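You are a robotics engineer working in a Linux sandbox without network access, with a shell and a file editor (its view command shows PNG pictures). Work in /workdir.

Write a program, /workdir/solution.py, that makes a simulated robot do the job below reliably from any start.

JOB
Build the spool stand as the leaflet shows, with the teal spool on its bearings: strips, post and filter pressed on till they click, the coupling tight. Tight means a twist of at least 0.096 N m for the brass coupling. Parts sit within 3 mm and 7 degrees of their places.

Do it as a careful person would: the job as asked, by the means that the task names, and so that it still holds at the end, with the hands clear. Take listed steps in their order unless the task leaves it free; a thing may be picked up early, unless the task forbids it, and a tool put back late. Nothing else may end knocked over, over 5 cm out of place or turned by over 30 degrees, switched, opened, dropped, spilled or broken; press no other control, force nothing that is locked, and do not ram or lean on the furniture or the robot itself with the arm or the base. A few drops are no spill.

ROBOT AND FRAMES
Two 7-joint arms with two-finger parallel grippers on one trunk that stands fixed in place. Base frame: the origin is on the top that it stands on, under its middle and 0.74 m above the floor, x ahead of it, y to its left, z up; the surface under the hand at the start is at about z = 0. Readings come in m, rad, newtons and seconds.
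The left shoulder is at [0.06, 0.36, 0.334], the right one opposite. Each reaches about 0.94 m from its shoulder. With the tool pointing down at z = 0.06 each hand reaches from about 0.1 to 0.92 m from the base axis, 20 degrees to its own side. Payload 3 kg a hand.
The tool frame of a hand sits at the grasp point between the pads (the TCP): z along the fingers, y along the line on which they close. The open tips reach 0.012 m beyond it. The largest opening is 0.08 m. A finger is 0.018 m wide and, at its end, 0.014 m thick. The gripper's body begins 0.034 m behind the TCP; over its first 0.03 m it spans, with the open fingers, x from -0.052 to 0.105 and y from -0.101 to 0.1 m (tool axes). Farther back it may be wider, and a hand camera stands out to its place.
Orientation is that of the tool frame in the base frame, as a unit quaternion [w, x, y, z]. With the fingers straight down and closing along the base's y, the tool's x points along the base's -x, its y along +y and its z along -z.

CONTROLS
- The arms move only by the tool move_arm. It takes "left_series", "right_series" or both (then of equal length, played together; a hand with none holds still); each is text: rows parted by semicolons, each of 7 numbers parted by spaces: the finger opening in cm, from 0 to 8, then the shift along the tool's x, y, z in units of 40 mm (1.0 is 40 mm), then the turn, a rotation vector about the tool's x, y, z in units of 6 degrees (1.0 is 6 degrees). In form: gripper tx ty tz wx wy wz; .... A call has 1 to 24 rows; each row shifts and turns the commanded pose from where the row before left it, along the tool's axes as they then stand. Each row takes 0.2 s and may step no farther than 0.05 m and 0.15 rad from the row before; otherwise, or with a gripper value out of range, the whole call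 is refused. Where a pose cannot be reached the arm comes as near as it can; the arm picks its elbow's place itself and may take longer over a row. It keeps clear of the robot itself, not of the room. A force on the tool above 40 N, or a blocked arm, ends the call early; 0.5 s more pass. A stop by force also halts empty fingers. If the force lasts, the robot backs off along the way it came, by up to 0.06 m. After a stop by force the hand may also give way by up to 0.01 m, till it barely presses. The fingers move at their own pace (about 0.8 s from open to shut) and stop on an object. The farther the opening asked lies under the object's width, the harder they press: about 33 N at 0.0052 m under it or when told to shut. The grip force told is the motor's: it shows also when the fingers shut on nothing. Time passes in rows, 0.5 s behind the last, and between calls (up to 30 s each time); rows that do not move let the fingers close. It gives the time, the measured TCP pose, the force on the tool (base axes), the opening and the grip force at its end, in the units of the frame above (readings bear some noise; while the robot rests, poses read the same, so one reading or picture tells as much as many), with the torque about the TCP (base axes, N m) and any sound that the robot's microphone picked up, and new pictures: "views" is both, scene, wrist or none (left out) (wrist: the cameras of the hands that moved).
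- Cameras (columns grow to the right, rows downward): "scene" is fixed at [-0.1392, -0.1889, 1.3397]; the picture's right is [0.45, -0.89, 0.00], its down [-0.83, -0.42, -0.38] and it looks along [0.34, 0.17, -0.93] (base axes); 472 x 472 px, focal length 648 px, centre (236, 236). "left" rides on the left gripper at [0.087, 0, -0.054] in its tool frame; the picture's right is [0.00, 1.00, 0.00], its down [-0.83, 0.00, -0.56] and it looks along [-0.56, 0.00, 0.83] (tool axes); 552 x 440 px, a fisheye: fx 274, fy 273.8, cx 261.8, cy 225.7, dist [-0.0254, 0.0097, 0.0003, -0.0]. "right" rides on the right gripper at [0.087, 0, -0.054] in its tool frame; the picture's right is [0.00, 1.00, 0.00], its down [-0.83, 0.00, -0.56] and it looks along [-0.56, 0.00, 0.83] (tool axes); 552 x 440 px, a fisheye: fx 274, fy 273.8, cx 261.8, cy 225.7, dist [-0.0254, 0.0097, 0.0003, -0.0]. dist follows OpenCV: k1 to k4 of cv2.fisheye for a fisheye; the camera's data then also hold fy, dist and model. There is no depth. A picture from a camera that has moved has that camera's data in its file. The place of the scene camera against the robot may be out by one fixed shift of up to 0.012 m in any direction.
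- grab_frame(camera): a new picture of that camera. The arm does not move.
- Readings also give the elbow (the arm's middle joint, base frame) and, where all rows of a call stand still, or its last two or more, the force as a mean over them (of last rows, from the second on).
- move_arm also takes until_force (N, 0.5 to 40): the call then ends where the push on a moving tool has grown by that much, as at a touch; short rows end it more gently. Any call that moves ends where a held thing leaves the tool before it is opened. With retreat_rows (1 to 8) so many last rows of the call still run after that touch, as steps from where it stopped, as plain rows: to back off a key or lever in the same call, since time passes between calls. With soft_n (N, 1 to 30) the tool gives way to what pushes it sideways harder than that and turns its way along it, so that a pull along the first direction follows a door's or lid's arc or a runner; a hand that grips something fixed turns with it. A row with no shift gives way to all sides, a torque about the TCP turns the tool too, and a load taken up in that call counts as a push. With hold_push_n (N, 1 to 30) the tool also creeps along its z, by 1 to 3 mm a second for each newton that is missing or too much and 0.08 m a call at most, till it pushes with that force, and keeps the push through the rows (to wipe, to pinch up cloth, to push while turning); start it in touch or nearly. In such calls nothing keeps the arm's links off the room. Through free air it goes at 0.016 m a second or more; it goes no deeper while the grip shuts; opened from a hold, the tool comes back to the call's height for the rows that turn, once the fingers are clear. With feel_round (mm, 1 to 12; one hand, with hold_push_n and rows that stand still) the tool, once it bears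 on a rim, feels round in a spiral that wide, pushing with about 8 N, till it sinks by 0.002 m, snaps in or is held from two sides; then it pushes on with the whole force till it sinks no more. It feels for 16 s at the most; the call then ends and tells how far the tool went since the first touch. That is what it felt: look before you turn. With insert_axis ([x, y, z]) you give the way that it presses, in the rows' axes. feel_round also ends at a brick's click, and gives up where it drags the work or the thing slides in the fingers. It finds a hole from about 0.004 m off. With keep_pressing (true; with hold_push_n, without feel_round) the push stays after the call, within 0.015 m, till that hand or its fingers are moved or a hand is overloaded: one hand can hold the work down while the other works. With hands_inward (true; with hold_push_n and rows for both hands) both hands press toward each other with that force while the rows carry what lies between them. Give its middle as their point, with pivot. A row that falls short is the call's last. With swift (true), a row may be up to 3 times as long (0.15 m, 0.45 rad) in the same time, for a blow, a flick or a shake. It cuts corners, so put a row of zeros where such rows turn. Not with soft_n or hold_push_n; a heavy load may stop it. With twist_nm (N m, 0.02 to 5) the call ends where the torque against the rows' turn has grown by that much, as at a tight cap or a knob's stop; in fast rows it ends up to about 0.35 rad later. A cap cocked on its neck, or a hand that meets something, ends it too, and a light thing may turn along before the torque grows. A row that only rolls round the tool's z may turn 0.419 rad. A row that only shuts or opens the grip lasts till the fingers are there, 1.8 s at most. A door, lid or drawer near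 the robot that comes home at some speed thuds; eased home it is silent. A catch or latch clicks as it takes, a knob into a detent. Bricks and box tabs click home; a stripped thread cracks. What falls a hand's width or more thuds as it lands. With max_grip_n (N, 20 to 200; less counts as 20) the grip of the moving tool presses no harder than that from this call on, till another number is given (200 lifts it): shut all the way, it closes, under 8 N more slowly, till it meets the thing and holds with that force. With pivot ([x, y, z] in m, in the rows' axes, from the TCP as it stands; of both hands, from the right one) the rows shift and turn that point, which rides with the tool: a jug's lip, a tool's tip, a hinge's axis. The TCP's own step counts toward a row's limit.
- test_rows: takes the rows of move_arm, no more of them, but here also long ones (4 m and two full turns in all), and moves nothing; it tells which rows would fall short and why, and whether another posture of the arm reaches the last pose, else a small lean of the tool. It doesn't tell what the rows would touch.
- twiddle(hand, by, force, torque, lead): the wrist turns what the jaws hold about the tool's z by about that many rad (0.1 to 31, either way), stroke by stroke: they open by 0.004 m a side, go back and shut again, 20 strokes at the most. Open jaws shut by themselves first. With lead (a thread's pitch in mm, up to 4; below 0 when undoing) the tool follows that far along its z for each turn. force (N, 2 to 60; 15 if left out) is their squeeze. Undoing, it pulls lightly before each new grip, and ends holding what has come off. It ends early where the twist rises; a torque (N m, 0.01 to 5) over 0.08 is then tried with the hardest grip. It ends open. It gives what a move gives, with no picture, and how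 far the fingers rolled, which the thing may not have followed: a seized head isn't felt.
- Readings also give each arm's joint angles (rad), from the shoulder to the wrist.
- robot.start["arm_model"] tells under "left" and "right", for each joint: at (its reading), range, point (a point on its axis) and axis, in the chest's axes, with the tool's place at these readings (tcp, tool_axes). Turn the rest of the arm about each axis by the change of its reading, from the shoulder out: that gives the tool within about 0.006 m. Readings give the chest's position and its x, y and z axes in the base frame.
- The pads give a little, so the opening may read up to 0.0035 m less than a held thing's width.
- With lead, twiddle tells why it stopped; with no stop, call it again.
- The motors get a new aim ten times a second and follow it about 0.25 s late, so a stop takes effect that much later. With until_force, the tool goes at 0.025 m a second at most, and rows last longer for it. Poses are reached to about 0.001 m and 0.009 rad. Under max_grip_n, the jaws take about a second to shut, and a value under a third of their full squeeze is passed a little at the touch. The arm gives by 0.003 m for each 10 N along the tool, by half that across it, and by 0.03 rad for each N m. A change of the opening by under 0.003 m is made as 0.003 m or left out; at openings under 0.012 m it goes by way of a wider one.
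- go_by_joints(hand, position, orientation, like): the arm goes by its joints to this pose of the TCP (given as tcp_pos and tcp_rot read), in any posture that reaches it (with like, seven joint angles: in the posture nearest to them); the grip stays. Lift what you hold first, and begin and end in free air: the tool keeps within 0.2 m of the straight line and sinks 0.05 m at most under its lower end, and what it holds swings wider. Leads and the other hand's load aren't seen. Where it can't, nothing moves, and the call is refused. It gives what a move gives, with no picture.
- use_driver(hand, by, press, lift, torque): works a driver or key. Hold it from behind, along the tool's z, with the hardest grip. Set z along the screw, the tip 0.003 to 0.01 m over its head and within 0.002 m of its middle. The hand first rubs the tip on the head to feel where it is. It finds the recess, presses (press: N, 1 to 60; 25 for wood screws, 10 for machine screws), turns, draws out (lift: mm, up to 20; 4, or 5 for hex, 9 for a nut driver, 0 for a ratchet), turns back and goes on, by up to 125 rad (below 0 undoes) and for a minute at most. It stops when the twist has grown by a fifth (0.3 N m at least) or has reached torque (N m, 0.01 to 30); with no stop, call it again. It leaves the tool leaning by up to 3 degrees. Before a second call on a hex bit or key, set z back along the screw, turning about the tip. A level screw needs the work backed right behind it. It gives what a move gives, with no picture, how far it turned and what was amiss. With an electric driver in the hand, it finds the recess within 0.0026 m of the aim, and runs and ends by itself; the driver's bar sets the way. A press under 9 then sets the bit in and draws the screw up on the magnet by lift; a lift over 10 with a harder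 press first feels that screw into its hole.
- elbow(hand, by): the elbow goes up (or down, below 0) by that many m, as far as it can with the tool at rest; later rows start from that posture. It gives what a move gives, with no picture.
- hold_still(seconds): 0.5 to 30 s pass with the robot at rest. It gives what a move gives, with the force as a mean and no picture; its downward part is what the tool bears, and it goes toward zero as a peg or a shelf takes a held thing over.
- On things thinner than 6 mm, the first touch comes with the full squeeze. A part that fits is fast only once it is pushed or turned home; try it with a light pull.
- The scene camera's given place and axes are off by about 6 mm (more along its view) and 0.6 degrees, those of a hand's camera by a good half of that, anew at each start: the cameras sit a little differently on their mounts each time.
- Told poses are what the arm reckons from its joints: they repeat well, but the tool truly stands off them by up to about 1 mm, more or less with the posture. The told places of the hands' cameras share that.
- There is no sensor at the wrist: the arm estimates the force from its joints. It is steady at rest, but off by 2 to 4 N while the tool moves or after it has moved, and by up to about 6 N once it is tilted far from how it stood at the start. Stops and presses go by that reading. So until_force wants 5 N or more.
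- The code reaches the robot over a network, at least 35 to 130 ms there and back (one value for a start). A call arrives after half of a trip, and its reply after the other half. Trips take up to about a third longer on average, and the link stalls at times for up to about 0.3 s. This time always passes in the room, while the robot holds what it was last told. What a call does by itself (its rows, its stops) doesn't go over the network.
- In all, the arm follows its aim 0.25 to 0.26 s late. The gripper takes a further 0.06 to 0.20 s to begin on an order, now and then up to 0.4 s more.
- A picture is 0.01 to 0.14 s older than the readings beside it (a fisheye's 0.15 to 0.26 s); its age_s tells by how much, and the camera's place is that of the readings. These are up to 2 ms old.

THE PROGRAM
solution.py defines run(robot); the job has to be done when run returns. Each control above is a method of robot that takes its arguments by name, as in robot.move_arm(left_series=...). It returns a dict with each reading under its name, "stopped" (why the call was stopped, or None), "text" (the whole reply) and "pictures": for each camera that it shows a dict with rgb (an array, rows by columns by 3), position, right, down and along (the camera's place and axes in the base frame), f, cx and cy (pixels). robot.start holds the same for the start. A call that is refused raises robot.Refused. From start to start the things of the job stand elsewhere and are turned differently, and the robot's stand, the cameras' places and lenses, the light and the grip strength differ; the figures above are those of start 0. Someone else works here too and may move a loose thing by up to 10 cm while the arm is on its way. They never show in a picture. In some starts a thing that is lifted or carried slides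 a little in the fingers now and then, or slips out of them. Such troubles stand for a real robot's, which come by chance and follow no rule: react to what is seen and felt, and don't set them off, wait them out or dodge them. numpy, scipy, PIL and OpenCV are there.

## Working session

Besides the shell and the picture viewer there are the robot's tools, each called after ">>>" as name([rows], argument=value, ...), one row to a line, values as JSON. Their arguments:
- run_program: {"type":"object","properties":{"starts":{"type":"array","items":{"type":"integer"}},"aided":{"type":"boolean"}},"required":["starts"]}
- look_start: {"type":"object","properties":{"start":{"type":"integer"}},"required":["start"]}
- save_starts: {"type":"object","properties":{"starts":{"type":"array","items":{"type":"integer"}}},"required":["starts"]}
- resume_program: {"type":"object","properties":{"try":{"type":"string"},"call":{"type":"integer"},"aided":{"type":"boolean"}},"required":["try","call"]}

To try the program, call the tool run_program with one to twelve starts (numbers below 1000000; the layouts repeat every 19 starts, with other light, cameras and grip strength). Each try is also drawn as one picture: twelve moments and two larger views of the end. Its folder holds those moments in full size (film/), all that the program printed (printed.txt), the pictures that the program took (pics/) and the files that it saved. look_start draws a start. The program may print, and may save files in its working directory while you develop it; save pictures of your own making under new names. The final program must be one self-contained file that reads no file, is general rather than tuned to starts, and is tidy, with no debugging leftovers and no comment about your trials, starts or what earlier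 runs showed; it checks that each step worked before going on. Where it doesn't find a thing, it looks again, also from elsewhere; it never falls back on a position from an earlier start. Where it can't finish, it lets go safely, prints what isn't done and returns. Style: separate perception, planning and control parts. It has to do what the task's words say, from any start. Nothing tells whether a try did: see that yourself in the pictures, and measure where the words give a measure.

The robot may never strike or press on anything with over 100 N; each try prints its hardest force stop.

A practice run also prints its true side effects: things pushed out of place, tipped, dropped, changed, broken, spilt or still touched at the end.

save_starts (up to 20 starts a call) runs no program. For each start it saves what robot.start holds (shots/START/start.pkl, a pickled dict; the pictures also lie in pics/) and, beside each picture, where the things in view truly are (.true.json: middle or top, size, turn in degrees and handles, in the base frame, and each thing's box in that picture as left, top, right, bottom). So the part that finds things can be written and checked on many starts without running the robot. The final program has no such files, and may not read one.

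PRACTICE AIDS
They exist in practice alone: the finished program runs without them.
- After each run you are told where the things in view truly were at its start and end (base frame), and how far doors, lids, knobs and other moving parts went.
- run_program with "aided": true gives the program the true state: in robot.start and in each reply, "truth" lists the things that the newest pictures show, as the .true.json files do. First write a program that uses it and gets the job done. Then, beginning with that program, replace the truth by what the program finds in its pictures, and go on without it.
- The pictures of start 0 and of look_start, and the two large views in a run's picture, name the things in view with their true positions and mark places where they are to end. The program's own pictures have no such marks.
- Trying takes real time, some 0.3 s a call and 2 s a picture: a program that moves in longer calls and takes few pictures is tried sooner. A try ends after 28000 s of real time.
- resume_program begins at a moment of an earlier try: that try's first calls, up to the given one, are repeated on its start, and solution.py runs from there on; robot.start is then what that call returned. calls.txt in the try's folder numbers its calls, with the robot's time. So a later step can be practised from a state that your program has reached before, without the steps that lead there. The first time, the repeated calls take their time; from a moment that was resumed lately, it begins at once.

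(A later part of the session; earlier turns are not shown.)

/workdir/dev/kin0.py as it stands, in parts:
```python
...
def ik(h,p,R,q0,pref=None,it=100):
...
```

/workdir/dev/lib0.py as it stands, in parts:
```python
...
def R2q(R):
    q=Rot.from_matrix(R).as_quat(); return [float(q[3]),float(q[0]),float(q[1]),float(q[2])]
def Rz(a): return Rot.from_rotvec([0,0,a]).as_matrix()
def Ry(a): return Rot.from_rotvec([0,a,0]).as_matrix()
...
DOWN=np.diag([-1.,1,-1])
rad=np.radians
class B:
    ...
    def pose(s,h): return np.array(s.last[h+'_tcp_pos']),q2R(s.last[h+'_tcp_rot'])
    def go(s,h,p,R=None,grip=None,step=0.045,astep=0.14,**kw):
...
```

View /workdir/tmp/a.png

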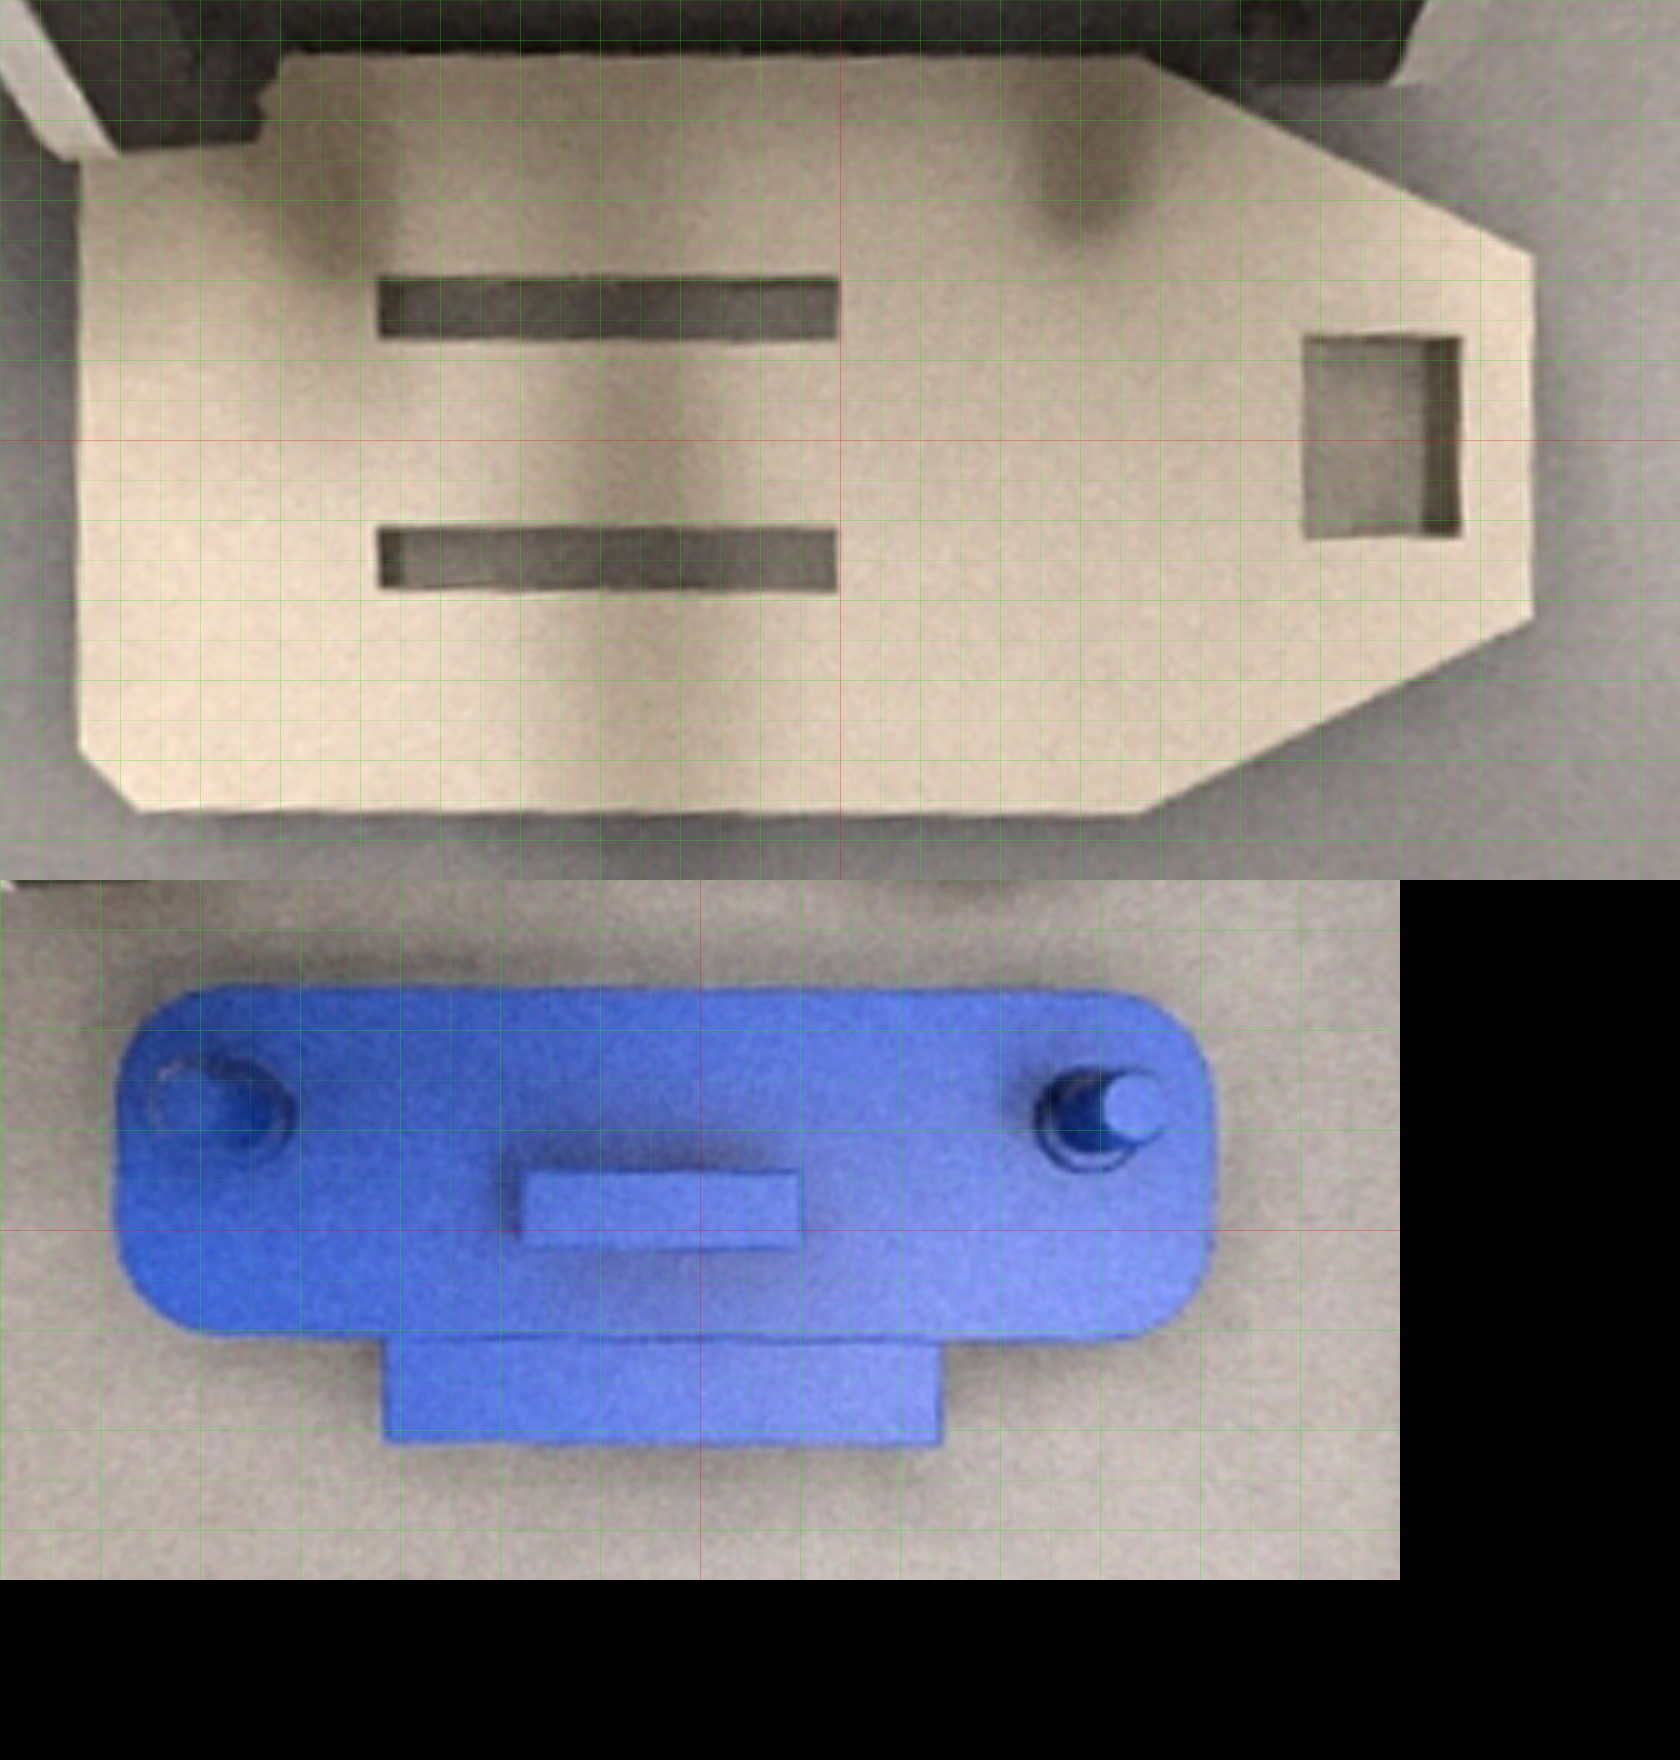

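```bash
cd /workdir
cat dev/lib0.py dev/kin0.py > solution.py; cat >> solution.py <<'EOF'
def run(robot):
    b=B(robot)
    def gj(h,p,R,q0=None):
        qc=np.array(b.last[h+'_joint angles'])
        q,e=ik(h,np.array(p),R,qc if q0 is None else q0)
        assert e<1e-3,e
        b.last=robot.go_by_joints(hand=h,position=list(map(float,p)),orientation=R2q(R),like=list(map(float,q)))
    X=[0.37,0.70]
    b.go('left',[0.40,0.55,0.35],DOWN,grip=0.02)
    gj('left',X+[0.2],Rz(rad(45))@DOWN,[-.8,0.3,0,2.3,0,.8,0])
    # tracking
    cmd=np.array(X+[0.2]);R=Rz(rad(45))@DOWN
    def step(d,n=1,still=0,**kw):
        nonlocal cmd
        d=np.array(d)/1000;cmd=cmd+d
        rows=[' '.join('%.5f'%v for v in [2,*(R.T@d/n/0.04),0,0,0])]*n+['2 0 0 0 0 0 0']*still
        b.last=robot.move_arm(left_series='; '.join(rows),**kw)
        p,R1=b.pose('left');print('TRK',d*1000,still,np.round((p-cmd)*1000,2),np.round(np.degrees(Rot.from_matrix(R1@R.T).as_rotvec()),2),b.last['left_wrist_force'])
    step([0,0,0]);step([0,0,-100],4);step([0,0,0]);step([0,0,0],1,5)
    for i in range(4): step([0.3,0,0])
    for i in range(4): step([-0.3,0,0])
    for i in range(3): step([0,0,0.3])
    for i in range(3): step([0,0,-0.3])
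    for i in range(3): step([0,5,0],3)
    for i in range(2): step([0,-5,0],3)
    step([0,0,30],1);step([0,0,-30],1,3)
    def probe(R,z0,tag):
        b.go('left',X+[z0+0.02],R)
        if b.last['stopped']: raise SystemExit
        b.go('left',X+[z0],R)
        b.go('left',X+[-0.01],R,step=0.004,until_force=6)
        p,R1=b.pose('left')
        print('PROBE',tag,np.round(p,4),np.round(R1[2],3),b.last['left_wrist_force'],b.last['left_ft_torque'],b.last['stopped'][:50])
        b.go('left',X+[z0+0.02],R)
    for a in (0,10,20,35,-10,-20,-35):
        probe(Rz(rad(45))@Ry(rad(70))@Rz(rad(a))@DOWN,0.06+abs(a)*0.0013,f'up70 twist{a}')
    probe(Rz(rad(45))@Ry(rad(86))@DOWN,0.08,f'up86')
    X=[0.40,0.74]
    b.go('left',X+[0.15],Rz(rad(45))@DOWN)
    b.go('left',X+[0.15],Rz(rad(135))@DOWN)
    b.go('left',X+[0.15],Rz(rad(180))@DOWN)
    for a in (30,40,50):
        probe(Rz(rad(180))@Ry(rad(-a))@DOWN,0.03+a*0.001,f'camdown{a}')
EOF
```

```text
(no output)
```

>>> run_program(starts=[17], aided=true)

```text
start 17: the program ran to its end; ended at 105 s after 74 calls; force stops 0; side effects: none; picture: runs/007_start17/film.png
truly, at the start (base frame, m): white stand base middle [0.336, 0.353, 0.007], turned 102.0 degrees; blue side frame middle [0.217, 0.5, 0.012], turned 6.0 degrees; blue side frame middle [0.352, 0.504, 0.012], turned -86.0 degrees; ball bearing middle [0.227, 0.215, 0.015], turned -92.0 degrees; ball bearing middle [0.269, 0.214, 0.015], turned -92.0 degrees; ball bearing middle [0.311, 0.213, 0.015], turned -92.0 degrees; ball bearing middle [0.353, 0.211, 0.015], turned -92.0 degrees; teal filament spool middle [0.386, 0.109, 0.084], turned -15.0 degrees; yellow cover strip middle [0.421, 0.514, 0.005], turned -94.0 degrees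; yellow cover strip middle [0.477, 0.52, 0.005], turned -85.0 degrees; blue guide post middle [0.529, 0.686, 0.01], turned -166.0 degrees; brass coupling middle [0.176, 0.301, 0.009], turned -136.0 degrees; pink dust filter middle [0.17, 0.702, 0.011], turned -75.0 degrees; leaflet middle [0.626, 0.409, 0.133], turned -89.0 degrees; blue radio module middle [0.425, 0.005, 0.007], turned -90.0 degrees; leaflet middle [0.634, -0.22, 0.133], turned -90.0 degrees
truly, at the end (base frame, m): white stand base middle [0.336, 0.353, 0.007], turned 102.0 degrees; blue side frame middle [0.217, 0.5, 0.012], turned 6.0 degrees; blue side frame middle [0.352, 0.504, 0.012], turned -86.0 degrees; ball bearing middle [0.227, 0.215, 0.015], turned -92.0 degrees; ball bearing middle [0.269, 0.214, 0.015], turned -92.0 degrees; ball bearing middle [0.311, 0.213, 0.015], turned -92.0 degrees; ball bearing middle [0.353, 0.211, 0.015], turned -92.0 degrees; teal filament spool middle [0.386, 0.109, 0.084], turned -15.0 degrees; yellow cover strip middle [0.421, 0.514, 0.005], turned -94.0 degrees; yellow cover strip middle [0.477, 0.52, 0.005], turned -85.0 degrees; blue guide post middle [0.529, 0.686, 0.01], turned -166.0 degrees; brass coupling middle [0.176, 0.301, 0.009], turned -136.0 degrees; pink dust filter middle [0.17, 0.702, 0.011], turned -75.0 degrees; blue radio module middle [0.425, 0.005, 0.007], turned -90.0 degrees; leaflet middle [0.634, -0.22, 0.133], turned -90.0 degrees; green motor driver middle [0.415, -0.05, 0.011], turned -90.0 degrees
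3] [0.5, 0.2, 1.6] [-0.449, 0.199, -0.382, 2.368, 0.127, 0.586, 1.431]
left err [-0.2 -0.3 -0.2] [ 0.34 -0.11 -0.23] [0.3, -0.3, 1.2] [-0.049, 0.264, -0.775, 2.354, 0.326, 0.625, 2.065]
left err [ 0.1 -0.4  0.4] [-0.11  0.13  0.03] [1.5, -0.1, -0.4] [0.272, 0.923, -1.049, 2.04, 0.49, 1.065, 2.07]
left err [-0.1  0.7 -0.4] [-0.11  0.13  0.03] [0.4, -0.8, 2.5] [0.272, 0.998, -1.044, 2.023, 0.569, 1.061, 2.033]
stopped stopped in row 14 (left hand): the force on the tool changed by as much as was asked; the commanded pose now lies on the row's line, as far along as the tool got
left err [ 0.   0.9 24.7] [-0.11  0.13  0.03] [-1.3, -1.1, 1.7] [0.276, 1.155, -1.031, 1.977, 0.731, 1.063, 1.972]
PROBE camdown30 [0.4    0.7409 0.0147] [-0.502 -0.002 -0.865] [-1.3, -1.1, 1.7] [0.13, -0.33, 0.11] stopped in row 14 (left hand): the force on the to
left err [-0.7 -0.5  0. ] [ 0.22 -0.45 -0.06] [-0.1, 0.7, 1.1] [0.349, 1.052, -1.145, 2.03, 0.653, 1.134, 1.96]
left err [ 0.5  0.3 -0.2] [ 0.04 -0.12  0.11] [0.6, -1.6, -0.4] [0.374, 1.216, -1.213, 1.911, 0.618, 1.332, 1.972]
left err [0.  0.3 0.5] [0.04 0.6  0.11] [0.8, -0.8, 2.3] [0.356, 1.243, -1.178, 1.895, 0.628, 1.314, 1.988]
stopped stopped in row 14 (left hand): the force on the tool changed by as much as was asked; the commanded pose now lies on the row's line, as far along as the tool got
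left err [ 0.2  0.8 32.7] [ 0.11 -0.23 -0.04] [-0.1, -0.1, 2.2] [0.309, 1.29, -1.1, 1.868, 0.679, 1.251, 2.007]
PROBE camdown40 [0.4002 0.7408 0.0227] [-0.64   0.002 -0.769] [-0.1, -0.1, 2.2] [-0.17, -0.38, 0.26] stopped in row 14 (left hand): the force on the to
left err [-0.4 -0.1  1.1] [ 0.04 -0.27  0.11] [0.6, -0.6, 0.8] [0.37, 1.194, -1.203, 1.92, 0.6, 1.318, 1.983]
left err [ 0.2 -0.2 -0.3] [-0.15  0.57 -0.06] [0.1, -1.2, -0.4] [0.367, 1.33, -1.241, 1.796, 0.536, 1.492, 1.988]
left err [ 0.4 -0.2 -0.6] [ 0.01  0.05 -0.26] [-1.2, -1.1, 2.3] [0.351, 1.344, -1.21, 1.787, 0.559, 1.466, 1.998]
stopped stopped in row 12 (left hand): the force on the tool changed by as much as was asked; the commanded pose now lies on the row's line, as far along as the tool got
left err [ 0.2 -0.1 50.7] [-0.1  -0.2  -0.21] [1.3, -0.7, 2.2] [0.319, 1.382, -1.15, 1.761, 0.592, 1.426, 2.03]
PROBE camdown50 [0.4002 0.7399 0.0407] [-0.764  0.002 -0.645] [1.3, -0.7, 2.2] [0.15, -0.16, 0.1] stopped in row 12 (left hand): the force on the to
left err [ 0.  -0.4 -0.2] [ 0.26 -0.31  0.01] [0.9, -2.0, 0.0] [0.372, 1.342, -1.255, 1.799, 0.564, 1.499, 1.974]
```

```bash
cd /workdir && grep -E "PROBE|TRK" runs/007_start17/printed.txt | cut -c1-190
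```

```text
TRK [0. 0. 0.] 0 [ 0.3  0.3 -0.4] [ 0.06  0.15 -0.08] [0.9, -0.5, 0.6]
TRK [   0.    0. -100.] 0 [ 0.4  0.5 -0.2] [-0.19  0.17 -0.08] [1.1, 0.4, 1.9]
TRK [0. 0. 0.] 0 [0.2 0.3 0. ] [ 0.06  0.15 -0.08] [1.3, 0.6, 2.0]
TRK [0. 0. 0.] 5 [0.2 0.3 0. ] [ 0.06  0.15 -0.08] [1.3, 0.6, 1.9]
TRK [0.3 0.  0. ] 0 [-0.1  0.3  0. ] [ 0.06  0.15 -0.08] [1.2, 0.6, 1.9]
TRK [0.3 0.  0. ] 0 [-0.4  0.3  0. ] [ 0.06  0.15 -0.08] [1.3, 0.6, 1.9]
TRK [0.3 0.  0. ] 0 [-0.4 -0.5 -0.1] [ 0.06  0.15 -0.08] [0.6, 0.7, 1.2]
TRK [0.3 0.  0. ] 0 [0.5 0.1 0.1] [ 0.06  0.15 -0.08] [-0.3, 1.2, 1.0]
TRK [-0.3  0.   0. ] 0 [0.7 0.  0. ] [ 0.06  0.15 -0.08] [-0.2, 1.3, 0.9]
TRK [-0.3  0.   0. ] 0 [-0.1 -0.6 -0.1] [ 0.06  0.15 -0.08] [-0.3, 1.0, 1.4]
TRK [-0.3  0.   0. ] 0 [-0.3  0.4  0.2] [ 0.06  0.15 -0.08] [-0.1, 0.3, 0.5]
TRK [-0.3  0.   0. ] 0 [0.  0.3 0.2] [ 0.06  0.15 -0.08] [-0.1, 0.3, 0.5]
TRK [0.  0.  0.3] 0 [ 0.   0.3 -0.1] [ 0.06  0.15 -0.08] [-0.1, 0.4, 0.5]
TRK [0.  0.  0.3] 0 [ 0.   0.3 -0.4] [ 0.06  0.15 -0.08] [-0.1, 0.4, 0.4]
TRK [0.  0.  0.3] 0 [0.4 0.2 0.1] [ 0.06  0.15 -0.08] [-0.8, 0.5, 1.7]
TRK [ 0.   0.  -0.3] 0 [0.4 0.2 0.3] [ 0.06  0.15 -0.08] [-0.8, 0.5, 1.7]
TRK [ 0.   0.  -0.3] 0 [ 0.   0.3 -0.3] [ 0.06  0.15 -0.08] [-1.2, 0.1, 2.7]
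TRK [ 0.   0.  -0.3] 0 [0.  0.3 0.1] [ 0.06  0.15 -0.08] [-1.3, 0.1, 2.7]
TRK [0. 5. 0.] 0 [-0.4  0.   0.1] [ 0.06  0.15 -0.08] [0.0, -1.4, 2.0]
TRK [0. 5. 0.] 0 [-0.1  0.3 -0.4] [-0.19  0.17 -0.08] [0.5, -1.8, 2.3]
TRK [0. 5. 0.] 0 [0.1 0.4 0.1] [-0.04  0.11 -0.08] [-1.8, -0.8, 1.1]
TRK [ 0. -5.  0.] 0 [ 0.1  0.4 -0.4] [ 0.06  0.15 -0.08] [0.3, 0.8, 0.7]
TRK [ 0. -5.  0.] 0 [ 0.7 -0.2 -0.4] [ 0.06  0.15 -0.08] [1.0, 0.9, 1.1]
TRK [ 0.  0. 30.] 0 [ 0.3 -0.1 -0.3] [ 0.06  0.15 -0.08] [-0.5, -0.1, 1.1]
TRK [  0.   0. -30.] 3 [ 0.3 -0.3  0.2] [ 0.06  0.15 -0.08] [-0.6, 0.2, 1.6]
PROBE up70 twist0 [0.3705 0.6997 0.034 ] [ 0.941 -0.    -0.339] [0.3, -0.9, 2.2] [0.05, -0.38, 0.14] stopped in row 9 (left hand): the force on the too
PROBE up70 twist10 [0.3701 0.7001 0.0355] [ 0.926  0.16  -0.343] [0.4, 0.0, 1.2] [-0.06, -0.47, 0.28] stopped in row 11 (left hand): the force on the to
PROBE up70 twist20 [0.3706 0.7005 0.0356] [ 0.882  0.32  -0.347] [1.3, 0.1, 3.5] [0.19, -0.51, 0.22] stopped in row 15 (left hand): the force on the to
PROBE up70 twist35 [0.3697 0.7004 0.0502] [ 0.773  0.535 -0.34 ] [0.4, 0.1, 2.3] [0.07, -0.38, 0.32] stopped in row 16 (left hand): the force on the to
PROBE up70 twist-10 [0.3704 0.7004 0.0355] [ 0.925 -0.163 -0.343] [-0.8, -0.2, 3.0] [0.14, -0.52, 0.32] stopped in row 12 (left hand): the force on the to
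PROBE up70 twist-20 [0.3697 0.7008 0.036 ] [ 0.883 -0.324 -0.341] [-0.8, -0.3, 3.0] [0.04, -0.4, 0.47] stopped in row 15 (left hand): the force on the to
PROBE up70 twist-35 [0.3707 0.7002 0.0502] [ 0.772 -0.535 -0.342] [0.6, 0.0, 1.5] [0.08, -0.29, 0.18] stopped in row 16 (left hand): the force on the to
PROBE up86 [0.3691 0.7    0.0492] [ 0.998  0.001 -0.068] [-0.1, -0.8, 2.1] [0.02, -0.35, 0.1] stopped in row 9 (left hand): the force on the too
PROBE camdown30 [0.4    0.7409 0.0147] [-0.502 -0.002 -0.865] [-1.3, -1.1, 1.7] [0.13, -0.33, 0.11] stopped in row 14 (left hand): the force on the to
PROBE camdown40 [0.4002 0.7408 0.0227] [-0.64   0.002 -0.769] [-0.1, -0.1, 2.2] [-0.17, -0.38, 0.26] stopped in row 14 (left hand): the force on the to
PROBE camdown50 [0.4002 0.7399 0.0407] [-0.764  0.002 -0.645] [1.3, -0.7, 2.2] [0.15, -0.16, 0.1] stopped in row 12 (left hand): the force on the to
```

```bash
cd /workdir
mkdir -p dev/src && cat > dev/src/00_head.py <<'EOF'
"""Builds the spool stand of the leaflet with two arms.

The file has four parts: geometry and the shapes of the kit, perception, planning, and control.
Lengths are in metres, angles in radians, and poses are 4 x 4 matrices in the base frame.
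"""
import itertools

import cv2
import numpy as np
from scipy import ndimage
from scipy.spatial.transform import Rotation

MM = 0.001
DEG = np.pi / 180
SIDES = ("left", "right")
OTHER = {"left": "right", "right": "left"}


class Trouble(Exception):
    """A step did not work out; the text tells what was seen or felt."""


# ======================================================================================
# Geometry
# ======================================================================================

def pose_of(rot=np.eye(3), pos=(0, 0, 0)):
    pose = np.eye(4)
    pose[:3, :3], pose[:3, 3] = rot, pos
    return pose


def shift(x=0.0, y=0.0, z=0.0):
    return pose_of(pos=(x, y, z))


def turn(x=0.0, y=0.0, z=0.0):
    """The rotation with this rotation vector."""
    return pose_of(cv2.Rodrigues(np.array([x, y, z], float))[0])


def from_axes(y, z, pos=(0, 0, 0)):
    """The pose with this z axis whose y axis is as near to the given one as can be."""
    z = unit(z)
    x = unit(np.cross(y, z))
    return pose_of(np.stack([x, np.cross(z, x), z], 1), pos)


def inverse(pose):
    return pose_of(pose[:3, :3].T, -pose[:3, :3].T @ pose[:3, 3])


def apply(pose, points):
    return np.asarray(points, float) @ pose[:3, :3].T + pose[:3, 3]


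def unit(vectors):
    vectors = np.asarray(vectors, float)
    return vectors / (np.linalg.norm(vectors, axis=-1, keepdims=True) + 1e-12)


def rotvec(rot):
    return Rotation.from_matrix(rot[:3, :3]).as_rotvec()


def yaw_of(pose):
    return np.arctan2(pose[1, 0], pose[0, 0])


def apart(a, b):
    """Distance and angle between two poses."""
    return np.linalg.norm(a[:3, 3] - b[:3, 3]), np.linalg.norm(rotvec(a[:3, :3].T @ b[:3, :3]))


def between(a, b, step, angle_step):
    """Poses on the straight way from a (left out) to b, no farther apart than the steps."""
    distance, angle = apart(a, b)
    count = max(1, int(np.ceil(max(distance / step, angle / angle_step))))
    vector = rotvec(a[:3, :3].T @ b[:3, :3])
    return [pose_of(a[:3, :3] @ turn(*vector * f)[:3, :3], a[:3, 3] + f * (b[:3, 3] - a[:3, 3]))
            for f in np.arange(1, count + 1) / count]


class Boxes:
    """A set of oriented boxes."""

    def __init__(self, poses=(), halves=()):
        self.poses = np.array(poses, float).reshape(-1, 4, 4)
        self.halves = np.array(halves, float).reshape(-1, 3)

    @staticmethod
    def spans(*spans):
        """Boxes from (x0, x1, y0, y1, z0, z1) in millimetres."""
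        spans = np.array(spans, float).reshape(-1, 3, 2) * MM
        return Boxes([shift(*s.mean(1)) for s in spans], np.abs(spans[..., 1] - spans[..., 0]) / 2)

    def __add__(self, other):
        return Boxes(np.concatenate([self.poses, other.poses]), np.concatenate([self.halves, other.halves]))

    def __len__(self):
        return len(self.halves)

    def moved(self, pose):
        return Boxes(pose @ self.poses, self.halves)

    def grown(self, margin):
        return Boxes(self.poses, self.halves + margin)

    def distances(self, points):
        """Signed distance of each point to each box."""
        rots = self.poses[:, :3, :3]
        local = points @ rots.transpose(1, 0, 2).reshape(3, -1)
        local = local.reshape(*points.shape[:-1], -1, 3) - np.einsum("bi,bij->bj", self.poses[:, :3, 3], rots)
        over = np.abs(local) - self.halves
        x, y, z = over[..., 0], over[..., 1], over[..., 2]
        outside = np.sqrt(np.maximum(x, 0) ** 2 + np.maximum(y, 0) ** 2 + np.maximum(z, 0) ** 2)
        return outside + np.minimum(np.maximum(np.maximum(x, y), z), 0)

    def hide(self, eye, points):
        """Which of the points lie behind a box as seen from the eye."""
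        rots = self.poses[:, :3, :3]
        origin = np.einsum("bi,bij->bj", eye - self.poses[:, :3, 3], rots)
        rays = np.einsum("ni,bij->nbj", points - eye, rots) + 1e-12
        one, two = (-self.halves - origin) / rays, (self.halves - origin) / rays
        enter, leave = np.minimum(one, two).max(-1), np.maximum(one, two).min(-1)
        return ((enter < leave) & (enter > 0) & (enter < 1)).any(-1)


def box_gaps(poses_a, halves_a, poses_b, halves_b):
    """For pairs of boxes, the widest gap along a separating axis (below zero: they overlap)."""
    rot_a = poses_a[:, :3, :3]
    c = rot_a.transpose(0, 2, 1) @ poses_b[:, :3, :3]
    t = np.einsum("ni,nij->nj", poses_b[:, :3, 3] - poses_a[:, :3, 3], rot_a)
    m = np.abs(c)
    face_a = np.abs(t) - halves_a - np.einsum("nij,nj->ni", m, halves_b)
    face_b = np.abs(np.einsum("ni,nij->nj", t, c)) - halves_b - np.einsum("nij,ni->nj", m, halves_a)
    i, k = [1, 2, 0], [2, 0, 1]
    edge = (np.abs(t[:, k, None] * c[:, i] - t[:, i, None] * c[:, k])
            - halves_a[:, i, None] * m[:, k] - halves_a[:, k, None] * m[:, i]
            - halves_b[:, None, i] * m[:, :, k] - halves_b[:, None, k] * m[:, :, i])
    length = np.sqrt(np.maximum(1 - c * c, 1e-9))
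    edge = np.where(length > 0.05, edge / length, -np.inf)
    return np.maximum(np.maximum(face_a.max(1), face_b.max(1)), edge.max((1, 2)))


EOF
cat > dev/src/40_kin.py <<'EOF'
# ======================================================================================
# Planning: the arms' kinematics, clearances and paths
# ======================================================================================

# Modified Denavit-Hartenberg rows (a, d, alpha) from the shoulder out, and the tool's length.
LINKS = [(0, 0, 0), (0, 0, -np.pi / 2), (0, 0.316, np.pi / 2), (0.0825, 0, np.pi / 2),
         (-0.0825, 0.384, -np.pi / 2), (0, 0, np.pi / 2), (0.088, 0, np.pi / 2)]
TOOL_LENGTH = 0.207
JOINT_ZERO = np.array([0, 0, 0, 0, 0, np.pi, np.pi])

# Balls that cover the links: (link, x, y, z, radius).
LINK_BALLS = np.array([
    (0, 0, -0.07, 0, 0.06), (1, 0, 0, 0.07, 0.06), (1, 0, -0.09, 0.02, 0.06), (1, 0, -0.17, 0, 0.06),
    (2, 0, 0, -0.08, 0.06), (2, 0.04, 0.04, -0.02, 0.06), (2, 0.0825, 0.06, 0, 0.055),
    (3, 0, 0, 0.06, 0.055), (3, -0.05, 0.05, 0.03, 0.06), (3, -0.0825, 0.10, 0, 0.06),
    (4, 0, 0, -0.22, 0.06), (4, 0, 0.05, -0.17, 0.05), (4, 0, 0.08, -0.12, 0.04), (4, 0, 0.085, -0.06, 0.042),
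    (4, 0, 0.08, 0, 0.055), (4, 0, 0.035, 0, 0.05), (5, 0, 0, 0, 0.05), (5, 0.045, 0, 0, 0.05),
    (5, 0.088, 0.045, 0, 0.052), (5, 0.088, -0.01, 0, 0.05), (6, 0, 0, 0.075, 0.047),
    (6, 0.045, 0.02, 0.08, 0.028), (6, 0.045, -0.02, 0.08, 0.028)])
WRIST_BALLS = LINK_BALLS[:, 0] >= 5
ARM_MARGIN = 0.015


class Kinematics:
    """Forward and inverse kinematics of one arm."""

    def __init__(self, side, start):
        model = start["arm_model"][side]
        mirror = np.sign(model["axis"][0][2])
        self.signs = np.array([mirror, 1, mirror, -1, mirror, -1, mirror])
        self.shoulder = np.add(start["chest position"], model["point"][0])
        self.low, self.high = np.array(model["range"]).T

    @staticmethod
    def link(index, angles):
        a, d, alpha = LINKS[index]
        c, s, ca, sa = np.cos(angles), np.sin(angles), np.cos(alpha), np.sin(alpha)
        out = np.zeros((len(angles), 4, 4))
        out[:, 0, 0], out[:, 0, 1] = c, -s
        out[:, 1, 0], out[:, 1, 1], out[:, 2, 0], out[:, 2, 1] = s * ca, c * ca, s * sa, c * sa
        out[:, 1, 2], out[:, 2, 2], out[:, :, 3] = -sa, ca, (a, -d * sa, d * ca, 1)
        return out

    def frames(self, joints):
        """For each posture, the frames of the seven links and of the tool."""
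        angles = np.atleast_2d(joints) * self.signs + JOINT_ZERO
        frame, out = shift(*self.shoulder), []
        for index in range(7):
            frame = frame @ self.link(index, angles[:, index])
            out.append(frame)
        return np.stack(out + [frame @ shift(z=TOOL_LENGTH)], 1)

    def tool(self, joints):
        return self.frames(joints)[0, 7]

    @staticmethod
    def balls(frames):
        links = frames[:, LINK_BALLS[:, 0].astype(int)]
        return np.einsum("nbij,bj->nbi", links[..., :3, :3], LINK_BALLS[:, 1:4]) + links[..., :3, 3]

    def slack(self, joints):
        """How far the nearest joint is from its limit."""
        return np.minimum(joints - self.low, self.high - joints).min(-1)

    def strain(self, joints):
        """How awkward postures are: joints near their limits, the elbow low or stretched, the wrist twisted."""
        room = np.minimum(joints - self.low, self.high - joints)
        room[..., 3] += 0.15
        return ((np.maximum(0.45 - room, 0) ** 2).sum(-1) * 12 + 0.6 * joints[..., 2] ** 2 + 0.12 * joints[..., 4] ** 2
                + 0.08 * joints[..., 0] ** 2 + 6 * np.maximum(1.0 - joints[..., 3], 0) ** 2)

    def postures(self, pose, slack=0.06):
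        """Postures that reach the pose, over the last joint's range, the easiest first."""
        last = np.arange(self.low[6], self.high[6], 0.04) * self.signs[6] + np.pi
        wrist = pose @ shift(z=-TOOL_LENGTH) @ np.linalg.inv(self.link(6, last))
        back = np.einsum("ni,nij->nj", self.shoulder - wrist[:, :3, 3], wrist[:, :3, :3])
        upper, fore = complex(-LINKS[3][0], -LINKS[2][1]), complex(LINKS[4][0], LINKS[4][1])
        cosine = (abs(upper) ** 2 + abs(fore) ** 2 - (back ** 2).sum(1)) / (2 * abs(upper) * abs(fore))
        elbow = np.angle(upper) - np.angle(fore) + np.arccos(np.clip(cosine, -1, 1))
        span = upper * np.exp(-1j * elbow) - fore
        sine = back[:, 2] / (span.real + 1e-12)
        keep = (np.abs(cosine) < 1) & (np.abs(sine) < 1)
        last, wrist, back, elbow, span, sine = (v[keep] for v in (last, wrist, back, elbow, span, sine))
        found = []
        for roll in (np.arcsin(sine), np.pi - np.arcsin(sine)):
            bend = np.arctan2(span.imag, span.real * np.cos(roll)) - np.arctan2(back[:, 1], back[:, 0])
            outer = self.link(3, elbow) @ self.link(4, roll) @ self.link(5, bend)
            r = wrist[:, :3, :3] @ outer[:, :3, :3].transpose(0, 2, 1)
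            for s in (1, -1):
                found.append(np.stack([np.arctan2(s * r[:, 1, 2], s * r[:, 0, 2]),
                                       s * np.arccos(np.clip(r[:, 2, 2], -1, 1)),
                                       np.arctan2(s * r[:, 2, 1], -s * r[:, 2, 0]), elbow, roll, bend, last], 1))
        middle = (self.low + self.high) / 2
        joints = ((np.concatenate(found) - JOINT_ZERO) * self.signs - middle + np.pi) % (2 * np.pi) - np.pi + middle
        joints = joints[self.slack(joints) > slack]
        return joints[np.argsort(self.strain(joints))]

    def follow(self, joints, poses):
        """The postures with which the arm follows the poses by the least joint motion; None where it cannot."""
        out = []
        for pose in poses:
            for _ in range(6):
                frames = self.frames(joints)[0]
                error = np.r_[pose[:3, 3] - frames[7, :3, 3], rotvec(pose[:3, :3] @ frames[7, :3, :3].T)]
                if np.abs(error).max() < 3e-4:
                    break
                axes = frames[:7, :3, 2] * self.signs[:, None]
                jacobian = np.vstack([np.cross(axes, frames[7, :3, 3] - frames[:7, :3, 3]).T, axes.T])
                joints = joints + jacobian.T @ np.linalg.solve(jacobian @ jacobian.T + 1e-4 * np.eye(6), error)
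            else:
                return None
            if self.slack(joints) < 0.02:
                return None
            out.append(joints)
        return np.array(out)


class Clearance:
    """Tells how far one arm, with its hand and load, stays from the room, itself and the other arm."""

    def __init__(self, kinematics, opening, things, load=Boxes(), other=None, margin=3 * MM):
        """things: boxes to avoid; load: boxes in the tool frame; other: the other arm's (kinematics, joints, boxes)."""
        self.kinematics = kinematics
        self.hand = PALM.grown(margin) + finger_boxes(opening) + load
        self.things = things
        self.far_balls = np.zeros((0, 4))
        if other is not None:
            frames = other[0].frames(other[1])
            self.things = things + other[2].moved(frames[0, 7])
            self.far_balls = np.c_[other[0].balls(frames)[0], LINK_BALLS[:, 4]]
            self.things = self.things + arm_foot(other[0].shoulder)
        self.foot = arm_foot(kinematics.shoulder)

    def of_hand(self, tools):
        """Clearance of the hand alone at these tool poses, up to 5 cm."""
        boxes = tools[:, None] @ self.hand.poses
        things = self.things + self.foot
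        reach = np.linalg.norm(self.hand.halves, axis=1)
        near = things.distances(boxes[..., :3, 3]) - reach[:, None] < 0.05
        n, h, t = np.nonzero(near)
        gaps = np.full(len(tools), 0.05)
        if len(n):
            np.minimum.at(gaps, n, box_gaps(boxes[n, h], self.hand.halves[h], things.poses[t], things.halves[t]))
        if len(self.far_balls):
            gaps = np.minimum(gaps, self.hand_to_balls(tools, self.far_balls[None, :, :3], self.far_balls[:, 3]))
        return gaps

    def hand_to_balls(self, tools, centres, radii):
        local = (centres - tools[:, None, :3, 3]) @ tools[:, :3, :3]
        return (self.hand.distances(local).min(-1) - radii).min(-1) - 5 * MM

    def of_arm(self, joints):
        """Clearance of the links in these postures."""
        frames = self.kinematics.frames(joints)
        balls, radii = self.kinematics.balls(frames), LINK_BALLS[:, 4] + ARM_MARGIN
        gaps = (self.things.distances(balls).min(-1) - radii).min(-1)
        gaps = np.minimum(gaps, (self.foot.distances(balls[:, 12:]).min(-1) - radii[12:]).min(-1))
        gaps = np.minimum(gaps, self.hand_to_balls(frames[:, 7], balls[:, :12], LINK_BALLS[:12, 4]))
        pairs = np.linalg.norm(balls[:, WRIST_BALLS, None] - balls[:, None, :4], axis=-1)
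        gaps = np.minimum(gaps, (pairs - LINK_BALLS[WRIST_BALLS, 4, None] - LINK_BALLS[:4, 4]).min((1, 2)))
        if len(self.far_balls):
            pairs = np.linalg.norm(balls[:, :, None] - self.far_balls[:, :3], axis=-1)
            gaps = np.minimum(gaps, (pairs - radii[:, None] - self.far_balls[:, 3]).min((1, 2)))
        return gaps

    def of(self, joints):
        return np.minimum(self.of_arm(joints), self.of_hand(self.kinematics.frames(joints)[:, 7]))


def arm_foot(shoulder):
    """The fixed column under a shoulder."""
    foot = Boxes.spans((-155, 72, -80, 80, 0, 70), (-90, 62, -65, 65, 70, 140), (-58, 58, -58, 58, 140, 280))
    return foot.moved(shift(shoulder[0], shoulder[1]))


def plan_line(clearance, poses, near=None, tries=12):
    """Finds postures for straight moves through the poses; gives (cost, first posture, last posture) or None."""
    kinematics = clearance.kinematics
    way = [poses[0]] + [p for a, b in zip(poses, poses[1:]) for p in between(a, b, 0.015, 0.12)]
    if clearance.of_hand(np.array(way)).min() < 0:
        return None
    ends = kinematics.postures(way[-1])
    if not len(ends):
        return None
    gaps = clearance.of_arm(ends)
    costs = kinematics.strain(ends) + 40 * np.maximum(0.02 - gaps, 0)
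    if near is not None:
        costs = costs + 0.25 * np.linalg.norm(ends - near, axis=1)
    tried = []
    for index in np.argsort(costs):
        if gaps[index] < 0 or any(np.abs(ends[index] - q).max() < 0.15 for q in tried):
            continue
        tried.append(ends[index])
        back = kinematics.follow(ends[index], way[::-1])
        if back is not None and clearance.of_arm(back).min() > 0 and kinematics.slack(back).min() > 0.05:
            return costs[index] + 0.3 * kinematics.strain(back[-1]), back[-1], ends[index]
        if len(tried) >= tries:
            break
    return None


def plan_path(clearance, start, goal, rng, wanted=0.025):
    """Postures between which straight joint moves lead from start to goal; None if none are found."""
    kinematics = clearance.kinematics
    ends = np.array([start, goal])
    end_gaps = np.minimum(clearance.of(ends), wanted) - 2 * MM
    levers = np.array([0.6, 0.6, 0.5, 0.5, 0.25, 0.25, 0.12])

    def free(a, b):
        steps = np.linspace(a, b, 2 + int(np.abs(b - a) @ levers / 0.025))
        away = np.abs(steps[:, None] - ends) @ levers
        needed = np.minimum((end_gaps + 0.06 * away).min(1), wanted)
        return all((clearance.of(steps[k::4]) >= needed[k::4]).all() for k in (2, 0, 1, 3) if len(steps) > k)

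    def shorten(path):
        out = [path[0]]
        while len(path) > 1:
            index = next(i for i in range(len(path) - 1, 0, -1) if i == 1 or free(path[0], path[i]))
            path = path[index:]
            out.append(path[0])
        return out

    if free(start, goal):
        return [goal]
    trees = [([start], [-1]), ([goal], [-1])]
    for attempt in range(1500):
        spread = 0.25 + min(attempt / 200, 1.0)
        aim = start + rng.random() * (goal - start) + rng.normal(size=7) * spread - np.array([0, 0.3, 0, 0.2, 0, 0, 0])
        aim = np.clip(aim, kinematics.low + 0.12, kinematics.high - 0.12)
        if clearance.of(aim)[0] < wanted or kinematics.tool(aim)[2, 3] < 0.12:
            continue
        joined = []
        for nodes, parents in trees:
            index = int(np.argmin(np.abs(np.array(nodes) - aim) @ levers))
            if free(nodes[index], aim):
                nodes.append(aim)
                parents.append(index)
                joined.append(len(nodes) - 1)
        if len(joined) == 2:
            halves = []
            for (nodes, parents), index in zip(trees, joined):
                halves.append([])
                while index >= 0:
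                    halves[-1].append(nodes[index])
                    index = parents[index]
            return shorten(halves[0][::-1] + halves[1][1:])[1:]
    return None


EOF
cat > dev/src/10_hand.py <<'EOF'
# ======================================================================================
# Shapes of the hand and of the kit
# ======================================================================================

TIP = 0.012             # how far the fingers reach beyond the TCP
LENS = from_axes((-0.8262, 0, -0.5634), (-0.5634, 0, 0.8262), (0.087, 0, -0.054))   # camera in the tool frame
DOWN = turn(y=np.pi)    # fingers down, camera towards the robot

GRIPPER = Boxes.spans((-20, 20, -102, 102, -60, -34), (-23, 23, -102, 102, -100, -60), (-31, 31, -55, 55, -104, -55))
CAMERA = Boxes.spans((-22, 22, -10, 24, -26, 1)).moved(LENS) + Boxes.spans((25, 85, -12, 12, -125, -85))
PALM = GRIPPER + CAMERA + Boxes.spans((-52.5, 0, -18, 18, -100, -46))


def finger_boxes(opening):
    half = opening / 2 / MM
    return Boxes.spans(*[span for s in (1, -1) for span in (
        (-9, 9, s * half, s * (half + 14.5), -9, 12), (-10.5, 10.5, s * half, s * (half + 26), -34, -9))])


EOF
cat > dev/src/60_arm.py <<'EOF'
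# ======================================================================================
# Control: moving one arm
# ======================================================================================

class Link:
    """The line to the robot; keeps its latest readings."""

    def __init__(self, robot):
        self.robot = robot
        self.readings = dict(robot.start)

    def call(self, name, **arguments):
        try:
            reply = getattr(self.robot, name)(**arguments)
        except self.robot.Refused as refusal:
            raise Trouble(f"{name} was refused: {refusal}") from None
        self.readings.update(reply)
        return reply


class Arm:
    """One arm: its readings, its grip and its straight and joint moves."""

    def __init__(self, link, side):
        self.link, self.side = link, side
        self.kinematics = Kinematics(side, link.readings)
        self.aim = self.pose            # the pose last commanded
        self.grip = self.opening        # the opening last commanded

    def reading(self, name):
        return np.array(self.link.readings[f"{self.side}_{name}"])

    @property
    def pose(self):
        return pose_of(Rotation.from_quat(np.roll(self.reading("tcp_rot"), -1)).as_matrix(), self.reading("tcp_pos"))

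    @property
    def joints(self):
        return self.reading("joint angles")

    @property
    def opening(self):
        return float(self.reading("gripper_width"))

    @property
    def force(self):
        return self.reading("wrist_force")

    def play(self, poses, grips=None, **options):
        """Sends the poses as rows; gives the last reply."""
        rows, before = [], self.aim
        for pose, grip in zip(poses, grips or [self.grip] * len(poses)):
            step = inverse(before) @ pose
            numbers = [np.clip(grip * 100, 0, 8), *step[:3, 3] / 0.04, *rotvec(step) / (6 * DEG)]
            rows.append(" ".join(f"{n:.5f}" for n in numbers))
            before, self.grip = pose, grip
        for first in range(0, len(rows), 24):
            reply = self.link.call("move_arm", **{f"{self.side}_series": "; ".join(rows[first:first + 24])}, **options)
            if reply["stopped"]:
                break
        distance, angle = apart(self.pose, before)
        gave_way = reply["stopped"] or "hold_push_n" in options or distance > 12 * MM or angle > 4 * DEG
        self.aim = self.pose if gave_way else before
        return reply

    def line(self, *goals, step=0.025, rest=0, **options):
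        """Moves straight through the goals, by this step for each row."""
        poses = [p for a, b in zip((self.aim, *goals), goals) for p in between(a, b, step, min(0.12, step * 12))]
        return self.play(poses + [goals[-1]] * rest, **options)

    def reach(self, *goals, **options):
        """A straight move that has to arrive."""
        reply = self.line(*goals, **options)
        distance, angle = apart(self.pose, goals[-1])
        if reply["stopped"] or distance > 5 * MM or angle > 3 * DEG:
            raise Trouble(f"the {self.side} arm ended {distance / MM:.0f} mm short: {reply['stopped']}")

    def settle(self, goal, within=0.3 * MM, tries=4):
        """Corrects the commanded pose till the measured one is at the goal."""
        for _ in range(tries):
            distance, angle = apart(self.pose, goal)
            if distance < within and angle < 0.4 * DEG:
                break
            error = goal @ inverse(self.pose)
            aim = pose_of((error @ self.aim)[:3, :3], self.aim[:3, 3] + goal[:3, 3] - self.pose[:3, 3])
            self.line(aim if apart(aim, goal)[0] < 1.2 * MM else goal, step=0.004)

    def set_grip(self, opening, force=200):
        """Opens or shuts the fingers and waits for them."""
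        return self.play([self.aim] * 2, [opening] * 2, max_grip_n=force)

    def swing(self, path):
        """Goes by the joints through these postures, in short legs."""
        before = self.joints
        for posture in path:
            legs = int(np.ceil(np.abs((posture - before) / [0.7, 0.6, 0.9, 0.7, 1.2, 1.0, 1.8]).max()))
            for joints in np.linspace(before, posture, legs + 1)[1:]:
                goal = self.kinematics.tool(joints)
                quaternion = np.roll(Rotation.from_matrix(goal[:3, :3]).as_quat(), 1)
                reply = self.link.call("go_by_joints", hand=self.side, position=goal[:3, 3].tolist(),
                                       orientation=quaternion.tolist(), like=joints.tolist())
                self.aim = self.pose if reply["stopped"] else goal
                if reply["stopped"]:
                    raise Trouble(f"the {self.side} arm was stopped on its way: {reply['stopped']}")
            before = posture


EOF
cat > dev/build.py <<'EOF'
import sys,glob
src=''.join(open(f).read() for f in sorted(glob.glob('/workdir/dev/src/*.py')))
for f in sys.argv[1:]: src+='\n'+open(f).read()
open('/workdir/solution.py','w').write(src.rstrip()+'\n')
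EOF
cat > dev/load.py <<'EOF'
import glob,pickle,json,time,sys
sys.path.insert(0,'/workdir/dev')
for _f in sorted(glob.glob('/workdir/dev/src/*.py')): exec(compile(open(_f).read(),_f,'exec'))
np.set_printoptions(precision=3,suppress=True,linewidth=170)
from vis import wr,grid,gain
def start(i): return pickle.load(open(f'/workdir/shots/{i}/start.pkl','rb'))
def truth(i):
    out=[]
    for c in ('scene','left','right'):
        for t in json.load(open(f'/workdir/shots/{i}/pics/000_{c}.true.json'))['things']:
            if not any(o['name']==t['name'] and o['centre']==t['centre'] for o in out): out.append(t)
    return out
EOF
python3 -c "
exec(open('dev/load.py').read())
s=start(3)
for h in SIDES:
    k=Kinematics(h,s); q=np.array(s['arm_model'][h]['at']); T=k.tool(q)
    t=time.time(); P=k.postures(T); print(time.time()-t,len(P),P[0],q,np.abs(k.frames(P)[:,7]-T).max())
    c=Clearance(k,0.08,Boxes.spans((-1000,1000,-2000,2000,-500,0),(-1000,1000,550,900,0,2000)))
    t=time.time(); print(c.of(q),c.of_arm(P)[:8],time.time()-t)
    t=time.time(); print(plan_line(c,[shift(0.3,0.2,0.15)@DOWN,shift(0.3,0.2,0.015)@DOWN]),time.time()-t)
for i in range(19):
    print(i,[ (t['name'][:12],t['centre'],t['yaw']) for t in truth(i) if 'holder' in t['name'] or 'leaflet' in t['name']])
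"
```

```text
0.001466512680053711 84 [ 0.69   0.041 -0.444  2.144  0.022  0.96   0.232] [ 0.17   0.037  0.079  2.144 -0.003  0.96   0.25 ] 1.4065693054732264e-12
[0.046] [0.061 0.05  0.095 0.064 0.052 0.109 0.039 0.115] 0.002267599105834961
None 0.04277324676513672
0.0006566047668457031 81 [0.191 0.07  0.    2.065 0.001 1.006 0.192] [ 0.104  0.071  0.09   2.065 -0.007  1.006  0.198] 1.3797296638529133e-12
[0.05] [0.171 0.171 0.171 0.17  0.17  0.17  0.17  0.169] 0.0018417835235595703
(np.float64(0.12788939224580234), array([ 1.005,  0.426,  0.167,  1.993, -0.103,  0.731,  1.234]), array([ 1.043,  0.709,  0.117,  1.944, -0.16 ,  0.497,  1.272])) 0.006291627883911133
0 [('leaflet', [0.618, 0.005, 0.133], -92.0), ('grey bearing', [0.381, -0.199, 0.008], -96.0)]
1 [('leaflet', [0.634, -0.02, 0.133], -90.0)]
2 [('leaflet', [0.623, -0.024, 0.133], -91.0), ('grey bearing', [0.404, -0.182, 0.008], -102.0)]
3 [('leaflet', [0.617, -0.002, 0.133], -91.0)]
4 []
5 [('leaflet', [0.634, -0.02, 0.133], -90.0)]
6 [('leaflet', [0.634, -0.02, 0.133], -90.0)]
7 [('leaflet', [0.619, -0.019, 0.133], -89.0)]
8 [('leaflet', [0.62, 0.073, 0.133], -88.0), ('grey bearing', [0.284, -0.063, 0.008], -82.0)]
9 [('leaflet', [0.573, 0.075, 0.133], -91.0), ('grey bearing', [0.274, -0.116, 0.008], -91.0)]
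10 [('leaflet', [0.612, 0.022, 0.133], -90.0)]
11 [('leaflet', [0.626, 0.007, 0.133], -88.0), ('grey bearing', [0.307, -0.163, 0.008], -81.0)]
12 [('leaflet', [0.623, -0.049, 0.133], -93.0)]
13 [('leaflet', [0.568, -0.013, 0.133], -90.0)]
14 [('leaflet', [0.622, -0.036, 0.133], -90.0)]
15 [('leaflet', [0.62, -0.055, 0.133], -91.0)]
16 [('leaflet', [0.615, -0.025, 0.133], -92.0), ('grey bearing', [0.392, -0.157, 0.008], -60.0)]
17 [('leaflet', [0.626, 0.409, 0.133], -89.0), ('leaflet', [0.634, -0.22, 0.133], -90.0)]
18 []
```

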